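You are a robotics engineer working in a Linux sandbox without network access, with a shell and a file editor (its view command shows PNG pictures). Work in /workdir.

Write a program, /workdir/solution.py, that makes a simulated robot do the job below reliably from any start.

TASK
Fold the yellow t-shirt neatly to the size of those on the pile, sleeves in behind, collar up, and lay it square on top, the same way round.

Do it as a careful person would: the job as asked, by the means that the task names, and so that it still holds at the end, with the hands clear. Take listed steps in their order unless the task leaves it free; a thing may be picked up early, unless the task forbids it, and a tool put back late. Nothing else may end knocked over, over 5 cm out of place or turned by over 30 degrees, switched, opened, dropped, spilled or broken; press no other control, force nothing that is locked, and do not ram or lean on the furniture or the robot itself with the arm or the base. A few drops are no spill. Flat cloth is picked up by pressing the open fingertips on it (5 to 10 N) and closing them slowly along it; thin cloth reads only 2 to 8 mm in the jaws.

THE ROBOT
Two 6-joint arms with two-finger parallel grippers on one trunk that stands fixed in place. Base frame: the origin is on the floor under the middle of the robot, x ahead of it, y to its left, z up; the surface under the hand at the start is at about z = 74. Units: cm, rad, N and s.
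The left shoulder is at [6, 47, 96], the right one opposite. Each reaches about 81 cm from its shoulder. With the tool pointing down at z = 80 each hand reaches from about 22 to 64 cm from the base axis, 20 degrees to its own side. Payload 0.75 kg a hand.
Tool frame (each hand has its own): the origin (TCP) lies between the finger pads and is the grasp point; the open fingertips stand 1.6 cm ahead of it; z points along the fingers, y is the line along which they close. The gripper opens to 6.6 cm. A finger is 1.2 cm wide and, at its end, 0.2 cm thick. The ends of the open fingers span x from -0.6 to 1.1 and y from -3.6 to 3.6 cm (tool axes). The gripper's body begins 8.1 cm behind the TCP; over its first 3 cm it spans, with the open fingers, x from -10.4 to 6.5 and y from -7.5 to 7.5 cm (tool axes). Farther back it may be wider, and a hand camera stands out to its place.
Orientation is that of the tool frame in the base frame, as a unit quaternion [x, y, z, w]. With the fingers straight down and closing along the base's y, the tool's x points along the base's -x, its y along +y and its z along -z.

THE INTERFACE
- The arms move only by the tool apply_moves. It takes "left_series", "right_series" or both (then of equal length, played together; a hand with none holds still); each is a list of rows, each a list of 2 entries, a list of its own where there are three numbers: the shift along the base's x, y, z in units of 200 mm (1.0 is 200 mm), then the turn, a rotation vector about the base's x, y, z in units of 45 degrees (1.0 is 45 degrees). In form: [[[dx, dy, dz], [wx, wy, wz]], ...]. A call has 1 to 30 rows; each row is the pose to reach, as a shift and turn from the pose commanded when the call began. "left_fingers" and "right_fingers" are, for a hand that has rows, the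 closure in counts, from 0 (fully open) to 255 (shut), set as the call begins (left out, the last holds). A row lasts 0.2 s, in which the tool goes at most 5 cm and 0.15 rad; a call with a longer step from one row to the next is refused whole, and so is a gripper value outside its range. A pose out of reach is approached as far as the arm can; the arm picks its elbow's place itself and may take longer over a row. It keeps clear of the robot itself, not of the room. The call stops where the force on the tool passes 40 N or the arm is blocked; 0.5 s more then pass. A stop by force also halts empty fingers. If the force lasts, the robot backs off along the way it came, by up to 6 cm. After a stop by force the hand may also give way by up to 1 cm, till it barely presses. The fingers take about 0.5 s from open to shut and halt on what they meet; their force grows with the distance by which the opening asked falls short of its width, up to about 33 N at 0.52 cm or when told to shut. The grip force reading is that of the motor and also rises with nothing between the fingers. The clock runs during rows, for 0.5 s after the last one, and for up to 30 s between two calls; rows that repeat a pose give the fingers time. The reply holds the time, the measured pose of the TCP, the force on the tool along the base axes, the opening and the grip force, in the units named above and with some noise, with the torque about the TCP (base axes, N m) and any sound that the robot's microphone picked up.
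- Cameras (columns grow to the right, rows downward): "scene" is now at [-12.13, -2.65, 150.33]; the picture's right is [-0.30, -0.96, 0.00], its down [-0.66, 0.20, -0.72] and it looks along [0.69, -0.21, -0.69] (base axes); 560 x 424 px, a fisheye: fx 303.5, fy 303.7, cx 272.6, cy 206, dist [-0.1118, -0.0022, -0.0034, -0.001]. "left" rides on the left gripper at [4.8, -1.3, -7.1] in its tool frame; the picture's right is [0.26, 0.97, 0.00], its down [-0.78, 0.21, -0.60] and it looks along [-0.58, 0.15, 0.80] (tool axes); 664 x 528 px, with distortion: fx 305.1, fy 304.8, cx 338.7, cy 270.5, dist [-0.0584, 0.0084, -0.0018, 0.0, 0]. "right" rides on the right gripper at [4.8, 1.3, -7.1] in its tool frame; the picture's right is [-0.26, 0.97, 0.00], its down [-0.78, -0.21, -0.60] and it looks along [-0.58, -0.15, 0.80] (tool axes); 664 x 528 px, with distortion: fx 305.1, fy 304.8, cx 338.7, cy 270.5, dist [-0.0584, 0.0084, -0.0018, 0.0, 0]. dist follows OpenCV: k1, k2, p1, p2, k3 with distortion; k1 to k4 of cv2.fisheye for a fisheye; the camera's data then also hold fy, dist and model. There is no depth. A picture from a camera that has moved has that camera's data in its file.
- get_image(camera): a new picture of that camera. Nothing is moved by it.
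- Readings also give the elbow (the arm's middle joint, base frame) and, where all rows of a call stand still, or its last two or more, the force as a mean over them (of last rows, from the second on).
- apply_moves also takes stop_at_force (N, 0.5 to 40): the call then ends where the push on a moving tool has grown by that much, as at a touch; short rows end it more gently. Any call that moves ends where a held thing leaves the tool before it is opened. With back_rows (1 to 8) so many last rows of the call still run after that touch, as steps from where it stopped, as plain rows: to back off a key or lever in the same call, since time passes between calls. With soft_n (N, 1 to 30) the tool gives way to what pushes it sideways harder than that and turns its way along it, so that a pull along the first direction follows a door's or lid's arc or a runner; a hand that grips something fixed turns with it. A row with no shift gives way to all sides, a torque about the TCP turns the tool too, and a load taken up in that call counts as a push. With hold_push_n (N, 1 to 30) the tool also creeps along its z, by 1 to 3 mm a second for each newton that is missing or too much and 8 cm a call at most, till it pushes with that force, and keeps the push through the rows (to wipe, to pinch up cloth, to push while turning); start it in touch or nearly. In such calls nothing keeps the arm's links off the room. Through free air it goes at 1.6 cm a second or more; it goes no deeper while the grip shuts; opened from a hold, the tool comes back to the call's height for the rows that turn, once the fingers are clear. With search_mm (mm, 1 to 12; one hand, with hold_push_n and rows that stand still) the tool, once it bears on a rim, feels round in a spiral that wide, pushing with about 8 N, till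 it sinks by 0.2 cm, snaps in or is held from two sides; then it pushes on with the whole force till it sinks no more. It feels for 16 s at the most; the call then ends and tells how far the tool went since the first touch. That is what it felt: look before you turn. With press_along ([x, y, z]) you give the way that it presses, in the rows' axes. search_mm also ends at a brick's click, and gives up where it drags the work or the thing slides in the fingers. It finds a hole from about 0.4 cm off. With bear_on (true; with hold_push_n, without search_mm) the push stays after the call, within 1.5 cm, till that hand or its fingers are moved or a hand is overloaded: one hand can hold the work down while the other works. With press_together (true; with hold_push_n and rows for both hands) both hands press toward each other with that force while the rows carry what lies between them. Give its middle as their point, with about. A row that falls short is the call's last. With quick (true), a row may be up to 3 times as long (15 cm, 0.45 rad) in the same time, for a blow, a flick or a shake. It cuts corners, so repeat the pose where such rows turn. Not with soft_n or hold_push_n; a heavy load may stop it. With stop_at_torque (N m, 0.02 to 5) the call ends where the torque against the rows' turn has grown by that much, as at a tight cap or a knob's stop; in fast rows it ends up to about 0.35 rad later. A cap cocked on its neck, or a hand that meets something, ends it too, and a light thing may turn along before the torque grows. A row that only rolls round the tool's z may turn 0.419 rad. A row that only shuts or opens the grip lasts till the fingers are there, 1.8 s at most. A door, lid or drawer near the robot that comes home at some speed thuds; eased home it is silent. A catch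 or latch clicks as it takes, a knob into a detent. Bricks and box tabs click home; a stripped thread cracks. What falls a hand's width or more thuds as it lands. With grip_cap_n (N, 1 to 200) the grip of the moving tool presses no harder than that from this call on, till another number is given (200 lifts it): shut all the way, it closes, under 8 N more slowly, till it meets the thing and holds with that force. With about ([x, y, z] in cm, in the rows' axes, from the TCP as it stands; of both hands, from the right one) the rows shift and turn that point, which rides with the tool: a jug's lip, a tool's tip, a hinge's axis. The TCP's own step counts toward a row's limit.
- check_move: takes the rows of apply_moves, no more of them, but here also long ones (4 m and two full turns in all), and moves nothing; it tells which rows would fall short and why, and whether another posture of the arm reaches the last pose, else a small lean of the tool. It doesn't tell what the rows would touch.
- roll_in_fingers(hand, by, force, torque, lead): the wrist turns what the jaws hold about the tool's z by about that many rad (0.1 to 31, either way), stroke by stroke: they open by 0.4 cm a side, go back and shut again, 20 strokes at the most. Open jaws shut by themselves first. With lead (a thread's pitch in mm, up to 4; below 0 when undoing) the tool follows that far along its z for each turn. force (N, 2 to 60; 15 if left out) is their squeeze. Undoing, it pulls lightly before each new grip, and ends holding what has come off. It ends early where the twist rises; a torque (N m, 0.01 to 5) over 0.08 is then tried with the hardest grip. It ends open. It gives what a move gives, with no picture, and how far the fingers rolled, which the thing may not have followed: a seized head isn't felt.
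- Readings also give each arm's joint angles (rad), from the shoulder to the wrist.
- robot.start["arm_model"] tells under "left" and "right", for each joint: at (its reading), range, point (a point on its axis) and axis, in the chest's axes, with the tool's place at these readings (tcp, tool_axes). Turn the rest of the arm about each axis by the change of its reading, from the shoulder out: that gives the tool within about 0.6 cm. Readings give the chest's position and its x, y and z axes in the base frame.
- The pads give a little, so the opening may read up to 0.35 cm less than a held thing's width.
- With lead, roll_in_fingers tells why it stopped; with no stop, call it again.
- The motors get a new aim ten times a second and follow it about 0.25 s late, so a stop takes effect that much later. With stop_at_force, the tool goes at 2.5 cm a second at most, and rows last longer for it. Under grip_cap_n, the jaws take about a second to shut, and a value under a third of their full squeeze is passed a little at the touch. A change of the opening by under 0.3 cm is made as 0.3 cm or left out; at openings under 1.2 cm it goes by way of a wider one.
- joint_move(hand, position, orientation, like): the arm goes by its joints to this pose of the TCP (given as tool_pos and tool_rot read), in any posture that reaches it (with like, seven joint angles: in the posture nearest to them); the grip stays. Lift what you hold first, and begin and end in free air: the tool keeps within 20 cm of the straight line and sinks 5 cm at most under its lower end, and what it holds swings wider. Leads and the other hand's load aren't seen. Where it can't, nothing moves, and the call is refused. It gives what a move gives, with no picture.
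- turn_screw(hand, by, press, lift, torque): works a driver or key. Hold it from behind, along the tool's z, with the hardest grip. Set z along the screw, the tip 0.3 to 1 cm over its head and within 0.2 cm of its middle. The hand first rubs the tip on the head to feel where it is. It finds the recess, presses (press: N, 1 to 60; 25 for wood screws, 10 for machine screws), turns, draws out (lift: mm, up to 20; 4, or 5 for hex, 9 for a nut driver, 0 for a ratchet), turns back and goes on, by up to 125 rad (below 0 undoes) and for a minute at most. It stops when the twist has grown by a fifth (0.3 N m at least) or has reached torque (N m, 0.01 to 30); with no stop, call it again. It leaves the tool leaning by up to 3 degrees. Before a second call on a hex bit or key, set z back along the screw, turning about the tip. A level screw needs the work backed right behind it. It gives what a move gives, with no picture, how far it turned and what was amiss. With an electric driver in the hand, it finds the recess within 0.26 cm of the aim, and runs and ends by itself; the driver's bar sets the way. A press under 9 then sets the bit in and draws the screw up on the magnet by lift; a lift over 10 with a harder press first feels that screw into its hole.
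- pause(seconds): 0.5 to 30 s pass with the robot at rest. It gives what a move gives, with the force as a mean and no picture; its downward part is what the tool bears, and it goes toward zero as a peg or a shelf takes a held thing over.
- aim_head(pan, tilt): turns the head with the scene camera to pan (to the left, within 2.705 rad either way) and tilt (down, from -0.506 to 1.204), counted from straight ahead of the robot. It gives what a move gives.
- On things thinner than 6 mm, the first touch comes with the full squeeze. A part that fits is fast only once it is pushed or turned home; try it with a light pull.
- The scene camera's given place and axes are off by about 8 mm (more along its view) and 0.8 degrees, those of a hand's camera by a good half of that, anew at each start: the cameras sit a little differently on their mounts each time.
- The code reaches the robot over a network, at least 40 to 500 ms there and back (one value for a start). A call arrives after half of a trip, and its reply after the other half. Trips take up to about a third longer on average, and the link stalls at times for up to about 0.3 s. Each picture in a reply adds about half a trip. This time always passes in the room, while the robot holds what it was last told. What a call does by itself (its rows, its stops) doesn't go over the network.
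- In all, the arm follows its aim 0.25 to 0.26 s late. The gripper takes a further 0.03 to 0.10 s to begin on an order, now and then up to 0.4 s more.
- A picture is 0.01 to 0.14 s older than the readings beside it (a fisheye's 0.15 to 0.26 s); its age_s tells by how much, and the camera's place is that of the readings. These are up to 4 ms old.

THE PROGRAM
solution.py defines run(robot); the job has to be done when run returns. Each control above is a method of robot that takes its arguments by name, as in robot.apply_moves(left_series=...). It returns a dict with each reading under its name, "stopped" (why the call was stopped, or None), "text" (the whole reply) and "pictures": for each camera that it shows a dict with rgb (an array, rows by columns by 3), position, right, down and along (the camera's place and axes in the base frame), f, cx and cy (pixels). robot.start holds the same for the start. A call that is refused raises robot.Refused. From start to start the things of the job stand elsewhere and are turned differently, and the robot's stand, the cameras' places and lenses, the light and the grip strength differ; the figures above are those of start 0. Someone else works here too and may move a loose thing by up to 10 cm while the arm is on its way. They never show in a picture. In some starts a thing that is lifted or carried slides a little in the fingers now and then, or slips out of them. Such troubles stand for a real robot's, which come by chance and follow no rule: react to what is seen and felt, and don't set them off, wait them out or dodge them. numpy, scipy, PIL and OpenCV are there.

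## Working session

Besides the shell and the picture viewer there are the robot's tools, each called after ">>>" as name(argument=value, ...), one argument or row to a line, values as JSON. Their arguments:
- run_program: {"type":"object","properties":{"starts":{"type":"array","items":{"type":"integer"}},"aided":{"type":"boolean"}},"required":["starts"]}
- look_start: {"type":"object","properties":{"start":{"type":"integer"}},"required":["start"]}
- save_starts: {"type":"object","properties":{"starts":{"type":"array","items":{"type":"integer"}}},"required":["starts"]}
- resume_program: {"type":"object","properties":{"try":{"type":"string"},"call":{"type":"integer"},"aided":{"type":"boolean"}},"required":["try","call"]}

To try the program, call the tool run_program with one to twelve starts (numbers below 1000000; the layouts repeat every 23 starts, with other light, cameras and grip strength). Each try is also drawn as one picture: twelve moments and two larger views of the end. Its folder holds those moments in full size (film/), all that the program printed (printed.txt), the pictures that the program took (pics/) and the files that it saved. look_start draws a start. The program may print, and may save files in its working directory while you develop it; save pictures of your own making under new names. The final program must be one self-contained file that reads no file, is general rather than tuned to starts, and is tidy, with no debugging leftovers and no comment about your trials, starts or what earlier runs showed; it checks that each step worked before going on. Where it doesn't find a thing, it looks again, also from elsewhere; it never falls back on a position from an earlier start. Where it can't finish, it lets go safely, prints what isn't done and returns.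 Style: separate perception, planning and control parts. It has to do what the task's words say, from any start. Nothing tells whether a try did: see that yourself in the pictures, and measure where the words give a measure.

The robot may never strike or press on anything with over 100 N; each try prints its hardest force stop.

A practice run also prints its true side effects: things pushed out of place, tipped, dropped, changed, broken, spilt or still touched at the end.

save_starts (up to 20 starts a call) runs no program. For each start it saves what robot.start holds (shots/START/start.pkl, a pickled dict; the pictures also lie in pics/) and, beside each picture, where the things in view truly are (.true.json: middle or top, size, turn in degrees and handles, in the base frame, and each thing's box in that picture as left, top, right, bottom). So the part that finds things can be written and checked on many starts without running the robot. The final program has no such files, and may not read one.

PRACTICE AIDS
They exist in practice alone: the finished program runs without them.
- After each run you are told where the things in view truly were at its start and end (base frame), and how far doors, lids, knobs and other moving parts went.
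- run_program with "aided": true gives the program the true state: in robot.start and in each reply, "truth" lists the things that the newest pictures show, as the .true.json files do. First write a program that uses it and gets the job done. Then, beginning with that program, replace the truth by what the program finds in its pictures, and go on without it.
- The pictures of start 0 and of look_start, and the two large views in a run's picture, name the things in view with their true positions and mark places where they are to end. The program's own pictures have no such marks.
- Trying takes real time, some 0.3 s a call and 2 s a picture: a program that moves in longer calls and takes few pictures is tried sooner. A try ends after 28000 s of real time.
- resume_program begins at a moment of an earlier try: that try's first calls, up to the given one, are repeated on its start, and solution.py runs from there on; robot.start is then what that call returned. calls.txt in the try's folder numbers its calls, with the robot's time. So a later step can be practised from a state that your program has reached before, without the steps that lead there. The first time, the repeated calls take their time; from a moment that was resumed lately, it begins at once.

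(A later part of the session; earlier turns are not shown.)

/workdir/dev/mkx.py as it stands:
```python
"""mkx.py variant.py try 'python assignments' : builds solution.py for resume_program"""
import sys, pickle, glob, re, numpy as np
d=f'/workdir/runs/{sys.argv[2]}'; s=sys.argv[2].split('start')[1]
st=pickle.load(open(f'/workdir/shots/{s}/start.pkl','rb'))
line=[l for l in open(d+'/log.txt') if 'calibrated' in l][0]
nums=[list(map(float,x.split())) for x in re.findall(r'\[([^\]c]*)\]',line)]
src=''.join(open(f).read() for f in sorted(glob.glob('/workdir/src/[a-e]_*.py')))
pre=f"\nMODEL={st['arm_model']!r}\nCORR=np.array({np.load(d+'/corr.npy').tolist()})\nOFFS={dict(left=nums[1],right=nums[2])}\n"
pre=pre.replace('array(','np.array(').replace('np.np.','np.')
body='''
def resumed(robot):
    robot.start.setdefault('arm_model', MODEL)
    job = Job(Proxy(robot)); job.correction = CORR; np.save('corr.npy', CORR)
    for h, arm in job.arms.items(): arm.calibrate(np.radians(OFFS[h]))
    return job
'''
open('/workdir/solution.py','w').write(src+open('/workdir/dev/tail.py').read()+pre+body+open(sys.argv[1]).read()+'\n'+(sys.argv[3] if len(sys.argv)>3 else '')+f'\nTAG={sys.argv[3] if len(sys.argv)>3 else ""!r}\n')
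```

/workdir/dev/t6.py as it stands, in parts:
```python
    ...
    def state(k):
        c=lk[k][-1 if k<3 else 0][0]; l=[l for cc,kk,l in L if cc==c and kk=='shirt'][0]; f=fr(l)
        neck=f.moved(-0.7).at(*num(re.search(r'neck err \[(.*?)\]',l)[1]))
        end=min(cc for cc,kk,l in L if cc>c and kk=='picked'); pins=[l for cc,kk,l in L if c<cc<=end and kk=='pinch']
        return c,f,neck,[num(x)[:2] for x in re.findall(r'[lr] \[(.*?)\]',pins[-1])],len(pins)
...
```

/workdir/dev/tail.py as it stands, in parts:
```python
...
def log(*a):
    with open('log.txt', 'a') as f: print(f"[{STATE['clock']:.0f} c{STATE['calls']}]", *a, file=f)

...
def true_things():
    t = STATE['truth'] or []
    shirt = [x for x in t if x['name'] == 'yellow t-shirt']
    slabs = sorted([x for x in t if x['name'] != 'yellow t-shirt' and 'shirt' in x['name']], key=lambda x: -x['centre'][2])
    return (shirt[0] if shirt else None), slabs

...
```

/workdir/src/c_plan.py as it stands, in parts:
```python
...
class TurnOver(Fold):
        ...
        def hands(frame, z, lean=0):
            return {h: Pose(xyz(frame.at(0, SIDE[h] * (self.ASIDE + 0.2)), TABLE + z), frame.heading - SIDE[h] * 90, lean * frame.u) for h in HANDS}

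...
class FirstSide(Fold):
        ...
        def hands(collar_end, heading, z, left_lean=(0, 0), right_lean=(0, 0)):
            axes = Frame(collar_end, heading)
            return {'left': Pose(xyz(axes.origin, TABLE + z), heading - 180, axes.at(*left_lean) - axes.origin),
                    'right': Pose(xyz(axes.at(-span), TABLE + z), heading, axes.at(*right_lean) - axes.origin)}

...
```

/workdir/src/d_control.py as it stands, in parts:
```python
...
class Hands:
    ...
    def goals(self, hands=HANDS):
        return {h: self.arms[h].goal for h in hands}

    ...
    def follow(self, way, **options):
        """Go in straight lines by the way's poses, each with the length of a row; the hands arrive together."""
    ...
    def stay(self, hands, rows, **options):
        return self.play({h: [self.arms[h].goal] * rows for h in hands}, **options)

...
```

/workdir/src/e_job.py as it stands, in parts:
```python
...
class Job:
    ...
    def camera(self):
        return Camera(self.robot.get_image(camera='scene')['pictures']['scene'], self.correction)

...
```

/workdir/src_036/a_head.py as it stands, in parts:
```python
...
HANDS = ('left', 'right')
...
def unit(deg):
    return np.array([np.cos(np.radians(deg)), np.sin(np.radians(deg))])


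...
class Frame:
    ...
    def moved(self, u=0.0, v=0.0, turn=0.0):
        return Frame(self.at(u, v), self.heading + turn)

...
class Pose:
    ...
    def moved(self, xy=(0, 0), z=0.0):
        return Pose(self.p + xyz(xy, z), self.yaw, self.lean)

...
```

View /workdir/m.png

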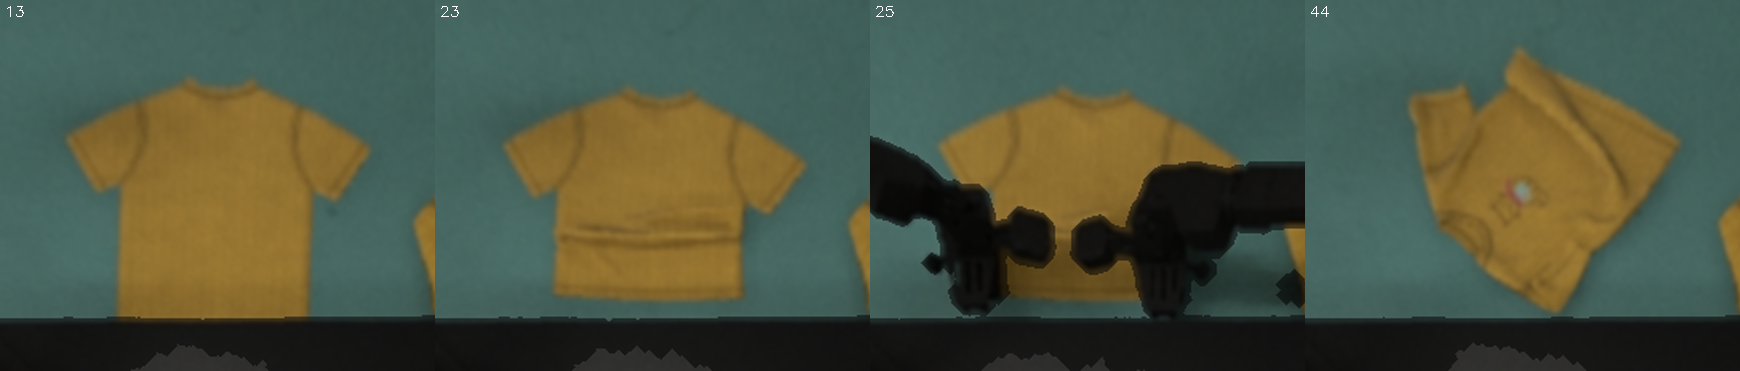

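```bash
cd /workdir; cat > dev/x4.py <<'E'
USE_TRUTH = True
def run(robot):
    job = resumed(robot); hands = job.hands
    def snap(tag):
        robot.get_image(camera='left'); job.camera(); s, _ = true_things(); log(tag, state(hands), s and np.array(s['own_corners'])[:2].ravel())
    try:
        job.gaze = job.VANTAGES[0][0]; u = unit(-50); snap('held')
        hands.stay(HANDS, 1, opening=2.8); snap('open')
        g = hands.goals()
        hands.follow([({h: p.moved(2.5 * u, 0.5) for h, p in g.items()}, 2.2)]); snap('slid')
        hands.follow([({h: p.moved(3.5 * u, 7) for h, p in g.items()}, 4)]); snap('up')
    except Exception: log(traceback.format_exc()[-600:])
E
python3 dev/mkx.py dev/x4.py 037_start11
```

```text
(no output)
```

>>> resume_program(
  try="037_start11",
  call=40,
  aided=true,
)

```text
start 11: the program ran to its end; ended at 69 s after 11 calls; force stops 0; side effects: hw tee is still touched; picture: runs/038_start11/film.png
truly, at the start (base frame, cm): yellow t-shirt middle [40.0, 14.1, 74.2], its own corners (two of the hem, then the upper outer ends) [[18.9, -0.1, 74.2], [20.1, 29.9, 74.3], [51.0, 36.7, 74.3], [49.2, -9.3, 74.3]], the middle of its top edge [58.0, 13.4, 74.2], 100% lying open; folded yellow t-shirt middle [31.2, -26.0, 77.0], turned -78.0 degrees; folded yellow t-shirt middle [31.9, -26.2, 75.0], turned -81.0 degrees
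truly, at the end (base frame, cm): yellow t-shirt middle [45.6, 9.6, 74.6], its own corners (two of the hem, then the upper outer ends) [[43.7, -13.3, 76.8], [65.6, 4.9, 80.5], [57.3, 30.4, 74.6], [27.6, 12.5, 75.3]], the middle of its top edge [35.2, 22.8, 74.2], 89% lying open; folded yellow t-shirt middle [31.2, -26.0, 77.0], turned -78.0 degrees; folded yellow t-shirt middle [31.9, -26.2, 75.0], turned -81.0 degrees
```

```bash
cd /workdir; wc -l src/*; cat src/a_head.py src/b_see.py
```

```text
  102 src/a_head.py
  257 src/b_see.py
  227 src/c_plan.py
  276 src/d_control.py
  149 src/e_job.py
 1011 total
"""Folds a t-shirt that lies on its front and lays it on a pile of folded ones.

The shirt is turned face up by its hem. Each side is then pinched up along its
crease, so that side and sleeve hang free and are laid under; with the first
side the shirt is also swung round to the pile's way. The strip is picked up
across its middle, which folds it in half, and laid on the pile. As that takes
both hands, the pile is slid into their reach first and back to its place last.

Lengths are in cm and angles in degrees, in the base frame.
"""
import itertools

import cv2
import numpy as np
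from scipy import ndimage, optimize
from scipy.spatial.transform import Rotation as Rot

HANDS = ('left', 'right')
SIDE = {'left': 1, 'right': -1}
TABLE = 74.15
TIP = 1.6
OPEN = 6.6
DOWN = Rot.from_quat([0, 1, 0, 0])


class Trouble(Exception):
    """A step did not work."""


def unit(deg):
    return np.array([np.cos(np.radians(deg)), np.sin(np.radians(deg))])


def bearing(v):
    return np.degrees(np.arctan2(v[1], v[0]))


def wrap(deg):
    return (deg + 180) % 360 - 180


def xyz(xy, z):
    return np.array([xy[0], xy[1], z], float)


def both(value):
    return dict.fromkeys(HANDS, value)


class Frame:
    """Axes in the table's plane: u runs towards the collar, v to the left of it."""

    def __init__(self, origin, heading):
        self.origin, self.heading = np.array(origin, float), float(heading)
        self.u = unit(heading)
        self.v = np.array([-self.u[1], self.u[0]])

    def at(self, u, v=0.0):
        return self.origin + np.multiply.outer(u, self.u) + np.multiply.outer(v, self.v)

    def local(self, points):
        return (np.asarray(points) - self.origin) @ np.array([self.u, self.v]).T

    def moved(self, u=0.0, v=0.0, turn=0.0):
        return Frame(self.at(u, v), self.heading + turn)

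    def offset(self, other):
        """The u, v and turn that lead to the other frame."""
        return np.r_[self.local(other.origin), wrap(other.heading - self.heading)]


class Pose:
    """The point between the fingertips. The fingers close along unit(yaw + 90) and point down, tilted towards lean."""

    def __init__(self, p, yaw, lean=(0, 0)):
        self.p, self.yaw, self.lean = np.array(p, float), float(yaw), np.array(lean, float)
        tilt = np.hypot(*self.lean) + 1e-9
        self.along = xyz(np.sin(np.radians(tilt)) * self.lean / tilt, -np.cos(np.radians(tilt)))
        self.tcp = self.p - TIP * self.along

    @staticmethod
    def lean_towards(way):
        return np.degrees(np.arctan2(np.hypot(way[0], way[1]), -way[2])) * unit(bearing(way))

    @classmethod
    def of_tool(cls, tcp, rotation):
        along = rotation.apply([0, 0, 1])
        unturned = cls(tcp + TIP * along, 0, cls.lean_towards(along))
        return cls(unturned.p, -np.degrees((unturned.rotation.inv() * rotation).as_rotvec()[2]), unturned.lean)

    @property
    def rotation(self):
        return Rot.from_rotvec(np.radians([self.lean[1], -self.lean[0], 0])) * Rot.from_rotvec([0, 0, np.radians(self.yaw)]) * DOWN

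    def moved(self, xy=(0, 0), z=0.0):
        return Pose(self.p + xyz(xy, z), self.yaw, self.lean)

    def at(self, z):
        return Pose(xyz(self.p, z), self.yaw, self.lean)

    def toward(self, other, share):
        return Pose(*(a + (b - a) * share for a, b in ((self.p, other.p), (self.yaw, other.yaw), (self.lean, other.lean))))


# ---------------------------------------------------------------- perception

# Half of the shirt's outline as (u, v), from the hem to the nape; u = 0 joins the collar's tips.
PATTERN = np.array([(-39.2, 0), (-39.2, 15), (-16.6, 15), (-17.4, 19), (-9.1, 23.8), (-2.7, 11.6), (0, 4.8), (-0.9, 2.8), (-1.2, 0)])
LENGTH, HALF_WIDTH = -PATTERN[0, 0], PATTERN[1, 1]
FACE_UP_LENGTH = LENGTH - 0.7
# On the shirt's front: the white part of the print, and half of the dark seam below the collar's band.
PRINT = np.array([-13.8, -0.3])
NECKLINE = np.array([(-6.2, 0), (-5.9, 1.4), (-5.1, 2.9), (-3.8, 4.2), (-2.2, 5.2)])
# Half of a folded shirt's outline, about its middle.
FOLDED = np.array([(-10.4, 0), (-10.1, 4.5), (-9, 7.6), (-7, 8.4), (7, 8.7), (8.9, 4.6), (8.6, 0)])
PILE_HEIGHT = 4.0
# The creases' distance from the middle line (the hem's half is narrower, to lie hidden), and the half fold's from the collar.
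CREASE_AT_COLLAR, CREASE_AT_HEM, HALF_FOLD = 8.3, 6.6, 19.5
CELL = 0.25
GRID_X, GRID_Y = np.arange(14, 80, CELL), np.arange(-68, 50, CELL)


def outline_of(half, spacing=0.5):
    """Evenly spaced points round a symmetric shape."""
    corners = np.vstack([half, half[::-1] * [1, -1]])
    return np.vstack([np.linspace(a, b, int(np.linalg.norm(b - a) / spacing), endpoint=False) for a, b in zip(corners, corners[1:])])


def least_squares(misfit, start, step, **options):
    """Fit with wide central differences, which ride over the grain of a picture."""
    def slopes(x):
        return np.array([(misfit(x + d) - misfit(x - d)) / (2 * step) for d in step * np.eye(len(x))]).T
    return optimize.least_squares(misfit, start, jac=slopes, ftol=1e-4, xtol=1e-4, **options)


class Camera:
    """A picture, with a correction of the camera's place (cm) and turn (a rotation vector), both in its own axes."""

    def __init__(self, picture, correction=np.zeros(6)):
        axes = np.array([picture[k] for k in ('right', 'down', 'along')])
        self.picture = picture
        self.place = np.array(picture['position']) + correction[:3] @ axes
        self.axes = Rot.from_rotvec(correction[3:] @ axes).apply(axes)

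    def pixel(self, points):
        p, k = self.picture, self.picture['dist']
        x, y, z = np.moveaxis((points - self.place) @ self.axes.T, -1, 0)
        r = np.hypot(x, y) + 1e-9
        if p['model'] == 'fisheye':
            t = np.arctan2(r, z)
            t = t * (1 + k[0] * t ** 2 + k[1] * t ** 4 + k[2] * t ** 6 + k[3] * t ** 8)
        else:
            t = r / np.maximum(z, r / 2)
            t = t * (1 + k[0] * t ** 2 + k[1] * t ** 4 + k[4] * t ** 6)
        return np.stack([p['f'] * x / r * t + p['cx'], p['fy'] * y / r * t + p['cy']], -1)

    def colours(self, pixels):
        pixels = pixels.astype(np.float32)
        return cv2.remap(self.picture['rgb'].astype(np.float32), pixels[..., 0], pixels[..., 1], cv2.INTER_LINEAR)


def find_fingertip(camera, pose):
    """The pixel at which the dark, shut fingers end, or None."""
    tip, root = camera.pixel(np.array([pose.p, pose.p - 3 * pose.along]))
    axes = Frame(tip, bearing(tip - root))
    u, v = np.meshgrid(np.arange(-22, 20, 0.25), np.arange(-22, 22, 0.25), indexing='ij')
    light = cv2.GaussianBlur(camera.colours(axes.at(u, v)).max(-1), (0, 0), 2)
    black, ground = np.percentile(light, 2), np.percentile(light[u > 8], 20)
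    labels, count = ndimage.label(ndimage.binary_opening(light < 0.75 * black + 0.25 * ground, iterations=3))
    if not count or black > 0.6 * ground:
        return None
    core = labels == 1 + np.bincount(labels[labels > 0] - 1).argmax()
    distance = ndimage.distance_transform_edt(~core) * 0.25
    ground = np.median(light[(u > u[core].max() - 1) & (np.abs(distance - 3) < 0.5)])
    finger = core | (distance < 2.5) & (light < (black + ground) / 2)
    end = u[finger].max()
    return axes.at(end, v[finger & (u > end - 3)].mean()) if end < u.max() - 3 else None


def fit_calibration(sightings, upright):
    """The camera's correction and each arm's joint offsets, from where the fingertips were seen.

    A sighting is (hand, picture, the tip's place as read, its shift for each joint, pixel). With the hand
    upright the offsets hardly move the tip; upright gives each hand's shift for each joint there.
    """
    spread = np.r_[0.4, 0.7, 0.95, np.radians([0.45, 0.45, 0.45]), np.radians([2, 1.2, 1.2, 4, 1.5, 1] * 2)]

    def unpack(x):
        x = x * spread
        return x[:6], {'left': x[6:12], 'right': x[12:]}

    def misses(x):
        correction, offsets = unpack(x)
        return np.array([Camera(picture, correction).pixel(tip + shifts @ offsets[hand]) - pixel for hand, picture, tip, shifts, pixel in sightings])

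    def misfit(x):
        return np.r_[misses(x).ravel() / 0.6, np.ravel([upright[h] @ offsets for h, offsets in unpack(x)[1].items()]) / 0.3, x]

    x = least_squares(misfit, np.zeros(18), 0.05, loss='soft_l1', f_scale=2).x
    if np.median(np.linalg.norm(misses(x), axis=1)) > 2:
        raise Trouble('the camera does not show the fingertips where they should be')
    return unpack(x)


class TopView:
    """What a picture shows in the plane at height z: yellow cloth, and where the robot hides the view."""

    def __init__(self, camera, z=TABLE + 0.4):
        self.camera, self.z = camera, z
        self.xy = np.stack(np.meshgrid(GRID_X, GRID_Y, indexing='ij'), -1)
        pixels = camera.pixel(np.dstack([self.xy, np.full(self.xy.shape[:2], z)]))
        self.rgb = cv2.GaussianBlur(camera.colours(pixels), (0, 0), 0.8)
        warmth, light = self.rgb[..., 0] - self.rgb[..., 2], self.rgb.sum(-1) + 1
        yellow, table = warmth > 0.2 * light + 10, warmth < -0.06 * light
        if yellow.sum() * CELL ** 2 < 50 or not table.any():
            raise Trouble('no yellow cloth is in view')
        self.yellow = warmth > (np.median(warmth[yellow]) + np.median(warmth[table])) / 2
        cloth = ndimage.binary_fill_holes(ndimage.binary_opening(self.yellow, iterations=2))
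        dark = ~cloth & (light < 0.55 * np.median(light[table])) & (warmth > -0.07 * light)
        self.hidden = ndimage.binary_dilation(ndimage.binary_opening(dark, iterations=2), iterations=4)
        self.cloth = cloth
        inside, outside = (cv2.distanceTransform(np.uint8(mask), cv2.DIST_L2, cv2.DIST_MASK_PRECISE) for mask in (cloth, ~cloth))
        self.depth = cv2.GaussianBlur(np.where(cloth, inside - 0.5, 0.5 - outside) * CELL, (0, 0), 1)

    def sample(self, field, points):
        cells = np.moveaxis((points - [GRID_X[0], GRID_Y[0]]) / CELL, -1, 0)
        return ndimage.map_coordinates(field, cells, output=float, order=1, mode='nearest')

    def new_cloth(self, earlier):
        """The area (cm2) of cloth that lies where the earlier view showed bare table."""
        return np.sum(self.cloth & (earlier.depth < -1) & ~earlier.hidden) * CELL ** 2

    def print_near(self, about):
        """The middle of the print's white part."""
        near = (np.linalg.norm(self.xy - about, axis=-1) < 11) & (self.depth > 1.5)
        paleness = cv2.GaussianBlur(self.rgb[..., 2] / (self.rgb[..., 0] + 1), (0, 0), 1.5)
        if not near.any() or paleness[near].max() < 1.4 * np.median(paleness[near]):
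            raise Trouble('the shirt does not lie face up')
        return self.xy[near & (paleness > (np.median(paleness[near]) + paleness[near].max()) / 2)].mean(0)

    def fit(self, frame, outline):
        """The frame moved so that the outline lies on the cloth's edge, and the share of it that does."""
        for reach in (2.0, 0.5):
            seen = outline[self.sample(self.hidden, frame.at(*outline.T)) < 0.5]
            if len(seen) < 0.3 * len(outline):
                return frame, 0.0

            def misfit(x):
                return np.r_[self.sample(self.depth, frame.moved(*x).at(*seen.T)), 0.05 * x]

            frame = frame.moved(*least_squares(misfit, np.zeros(3), 0.1, loss='cauchy', f_scale=reach).x)
        return frame, np.mean(np.abs(self.sample(self.depth, frame.at(*seen.T))) < 0.8)

    def edge(self, starts, direction, reach=30.0):
        """Median distance from the starts to the cloth's edge that way; nan if the edge is hidden."""
        steps = np.arange(0, reach, 0.1)
        lines = starts[:, None] + steps[:, None] * direction
        first = (self.sample(self.depth, lines) < 0).argmax(1)
        valid = (first > 0) & (self.sample(self.hidden, lines[np.arange(len(lines)), first]) < 0.5)
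        return float(np.median(steps[first[valid]])) if valid.any() else np.nan

    def search(self, polygon, headings, near=None):
        """The frame in which the polygon covers most cloth and least bare table, with little cloth just round it."""
        votes = np.where(self.cloth, 1, np.where(self.hidden, 0, -1))[::4, ::4].astype(np.float32)
        middle = (polygon.max(0) + polygon.min(0)) / 2
        size, best = int(np.linalg.norm(polygon - middle, axis=1).max()) + 3, (-np.inf, None)
        for heading in headings:
            stamp = np.zeros((2 * size + 1, 2 * size + 1), np.float32)
            cv2.fillPoly(stamp, [np.int32(np.round(Frame((size, size), heading).at(*(polygon - middle).T)[:, ::-1]))], 1)
            stamp = 2 * stamp - cv2.dilate(stamp, np.ones((5, 5)))
            score = cv2.filter2D(votes, -1, stamp, borderType=cv2.BORDER_CONSTANT) / np.abs(stamp).sum()
            if near is not None:
                score[np.linalg.norm(self.xy[::4, ::4] - near, axis=-1) > 14] = -1
            i, j = np.unravel_index(score.argmax(), score.shape)
            if score[i, j] > best[0]:
                best = (score[i, j], Frame(self.xy[4 * i, 4 * j], heading).moved(*-middle))
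        return best[1]


def find_shirt(view, headings, creases=(), length=LENGTH):
    """Frame of a shirt of this length whose sides (1 left, -1 right) are folded under at these creases."""
    outline = outline_of(PATTERN)
    shape = np.maximum(outline, [-length, -np.inf])
    for side in creases:
        shape[:, 1] = side * np.minimum(side * shape[:, 1], np.interp(shape[:, 0], [-LENGTH, 0], [CREASE_AT_HEM + 0.3, CREASE_AT_COLLAR + 0.3]))
    sleeves = (np.abs(shape[:, 1]) > 11) & (shape[:, 0] > -19)
    frame, share = view.fit(view.search(shape, headings), shape[~sleeves] if length < LENGTH and not creases else shape)
    if share < 0.4:
        raise Trouble('the shirt does not lie as it should')
    return frame


def find_collar(view, shirt, slack=2.4):
    """The frame of a face-up shirt, made true at the collar by the print and, where they show, the neckline and the nape.

    Wrinkles may bring the collar nearer to the print by the slack.
    """
    spot = view.print_near(shirt.at(*PRINT))
    seam, nape = np.vstack([NECKLINE[:0:-1] * [1, -1], NECKLINE]), outline_of(PATTERN)
    chest = seam + 1.1 * (seam - [0.5, 0]) / np.linalg.norm(seam - [0.5, 0], axis=1)[:, None]
    nape = nape[nape[:, 0] > -1.3]
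    frames = [Frame(spot, shirt.heading + swing).moved(more - PRINT[0] - 3, -PRINT[1], turn).moved(3)
              for swing in np.arange(-33, 34, 1.0) for more in np.arange(-slack, 1.3, 0.3) for turn in (-7, 0, 7)]
    points = np.array([frame.at(*np.vstack([seam, chest, nape]).T) for frame in frames])
    light, depth = view.sample(view.rgb[..., 0], points[:, :2 * len(seam)]) + 1, view.sample(view.depth, points)
    contrast = (np.clip(1 - light[:, :len(seam)] / light[:, len(seam):], -0.1, 0.13) * (depth[:, :len(seam)] > 0.4)).mean(1)
    miss = np.minimum(np.abs(depth[:, 2 * len(seam):]), 1.2).mean(1)
    best = np.argmax(contrast - 0.08 * miss)
    return frames[best] if contrast[best] > 0.03 else Frame(spot, shirt.heading).moved(*-PRINT)


def edge_near(view, starts, direction, expected, leeway=4.0):
    """How far the cloth reaches from the starts that way; what is expected if its edge is hidden or astray."""
    distance = view.edge(starts, direction)
    return distance if abs(distance - expected) < leeway else expected


def find_hem_corner(view, shirt, side, inside, length):
    """The shirt's axes at a corner of the hem, true at this distance inside the side's edge."""
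    def hem_at(v):
        return -20 - edge_near(view, shirt.at(-20, side * (v - inside) + np.linspace(-1.2, 1.2, 5)), -shirt.u, length - 20, 14)

    v = edge_near(view, shirt.at(hem_at(HALF_WIDTH - 1) + np.linspace(3, 7, 5)), side * shirt.v, HALF_WIDTH, 3)
    return shirt.moved(hem_at(v), side * v)


def find_strip(view, headings):
    """Frame of the shirt with both sides folded under, midway between the edges of its upper half, and its width at the half fold."""
    strip = find_shirt(view, headings, (1, -1), FACE_UP_LENGTH)
    for _ in range(2):
        ends = [edge_near(view, strip.at(-12, side * np.linspace(4, 5.6, 5)), strip.u, 12, 7) for side in (1, -1)]
        strip, middles = strip.moved(np.mean(ends) - 11.7), []
        for u in (-5, -HALF_FOLD):
            left, right = (edge_near(view, strip.at(u + np.linspace(-2, 2, 7)), side * strip.v, CREASE_AT_COLLAR) for side in (1, -1))
            middles.append(strip.at(u, (left - right) / 2))
        strip = Frame(middles[1], bearing(middles[0] - middles[1])).moved(HALF_FOLD)
    return strip, left + right


def find_pile(view, outline, near=None):
    """Frame of the pile. Without a last known one, its collar is at the end away from the print."""
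    if near is not None:
        frame, share = view.fit(view.search(outline, near.heading + np.arange(-18, 19, 6), near.origin), outline)
    else:
        frame = view.search(outline, range(0, 180, 6))
        marks = (np.abs(frame.local(view.xy)).max(-1) < 7) & view.cloth
        paleness = view.rgb[..., 2][marks] / view.rgb[..., 0][marks]
        way = bearing(frame.origin - view.xy[marks][paleness > np.percentile(paleness, 98)].mean(0))
        frame, share = view.fit(Frame(frame.origin, wrap(frame.heading + 90 * np.round(wrap(way - frame.heading) / 90))), outline)
    if share < 0.5:
        raise Trouble('the pile is not in view')
    return frame


def outline_about(view, frame):
    """The outline of the cloth round the frame's origin, in that frame."""
    ways = np.array([unit(angle) for angle in range(0, 360, 3)])
    outline = ways * [[view.edge(frame.origin[None], frame.at(*way) - frame.origin)] for way in ways]
    return outline[~np.isnan(outline[:, 0])]
```

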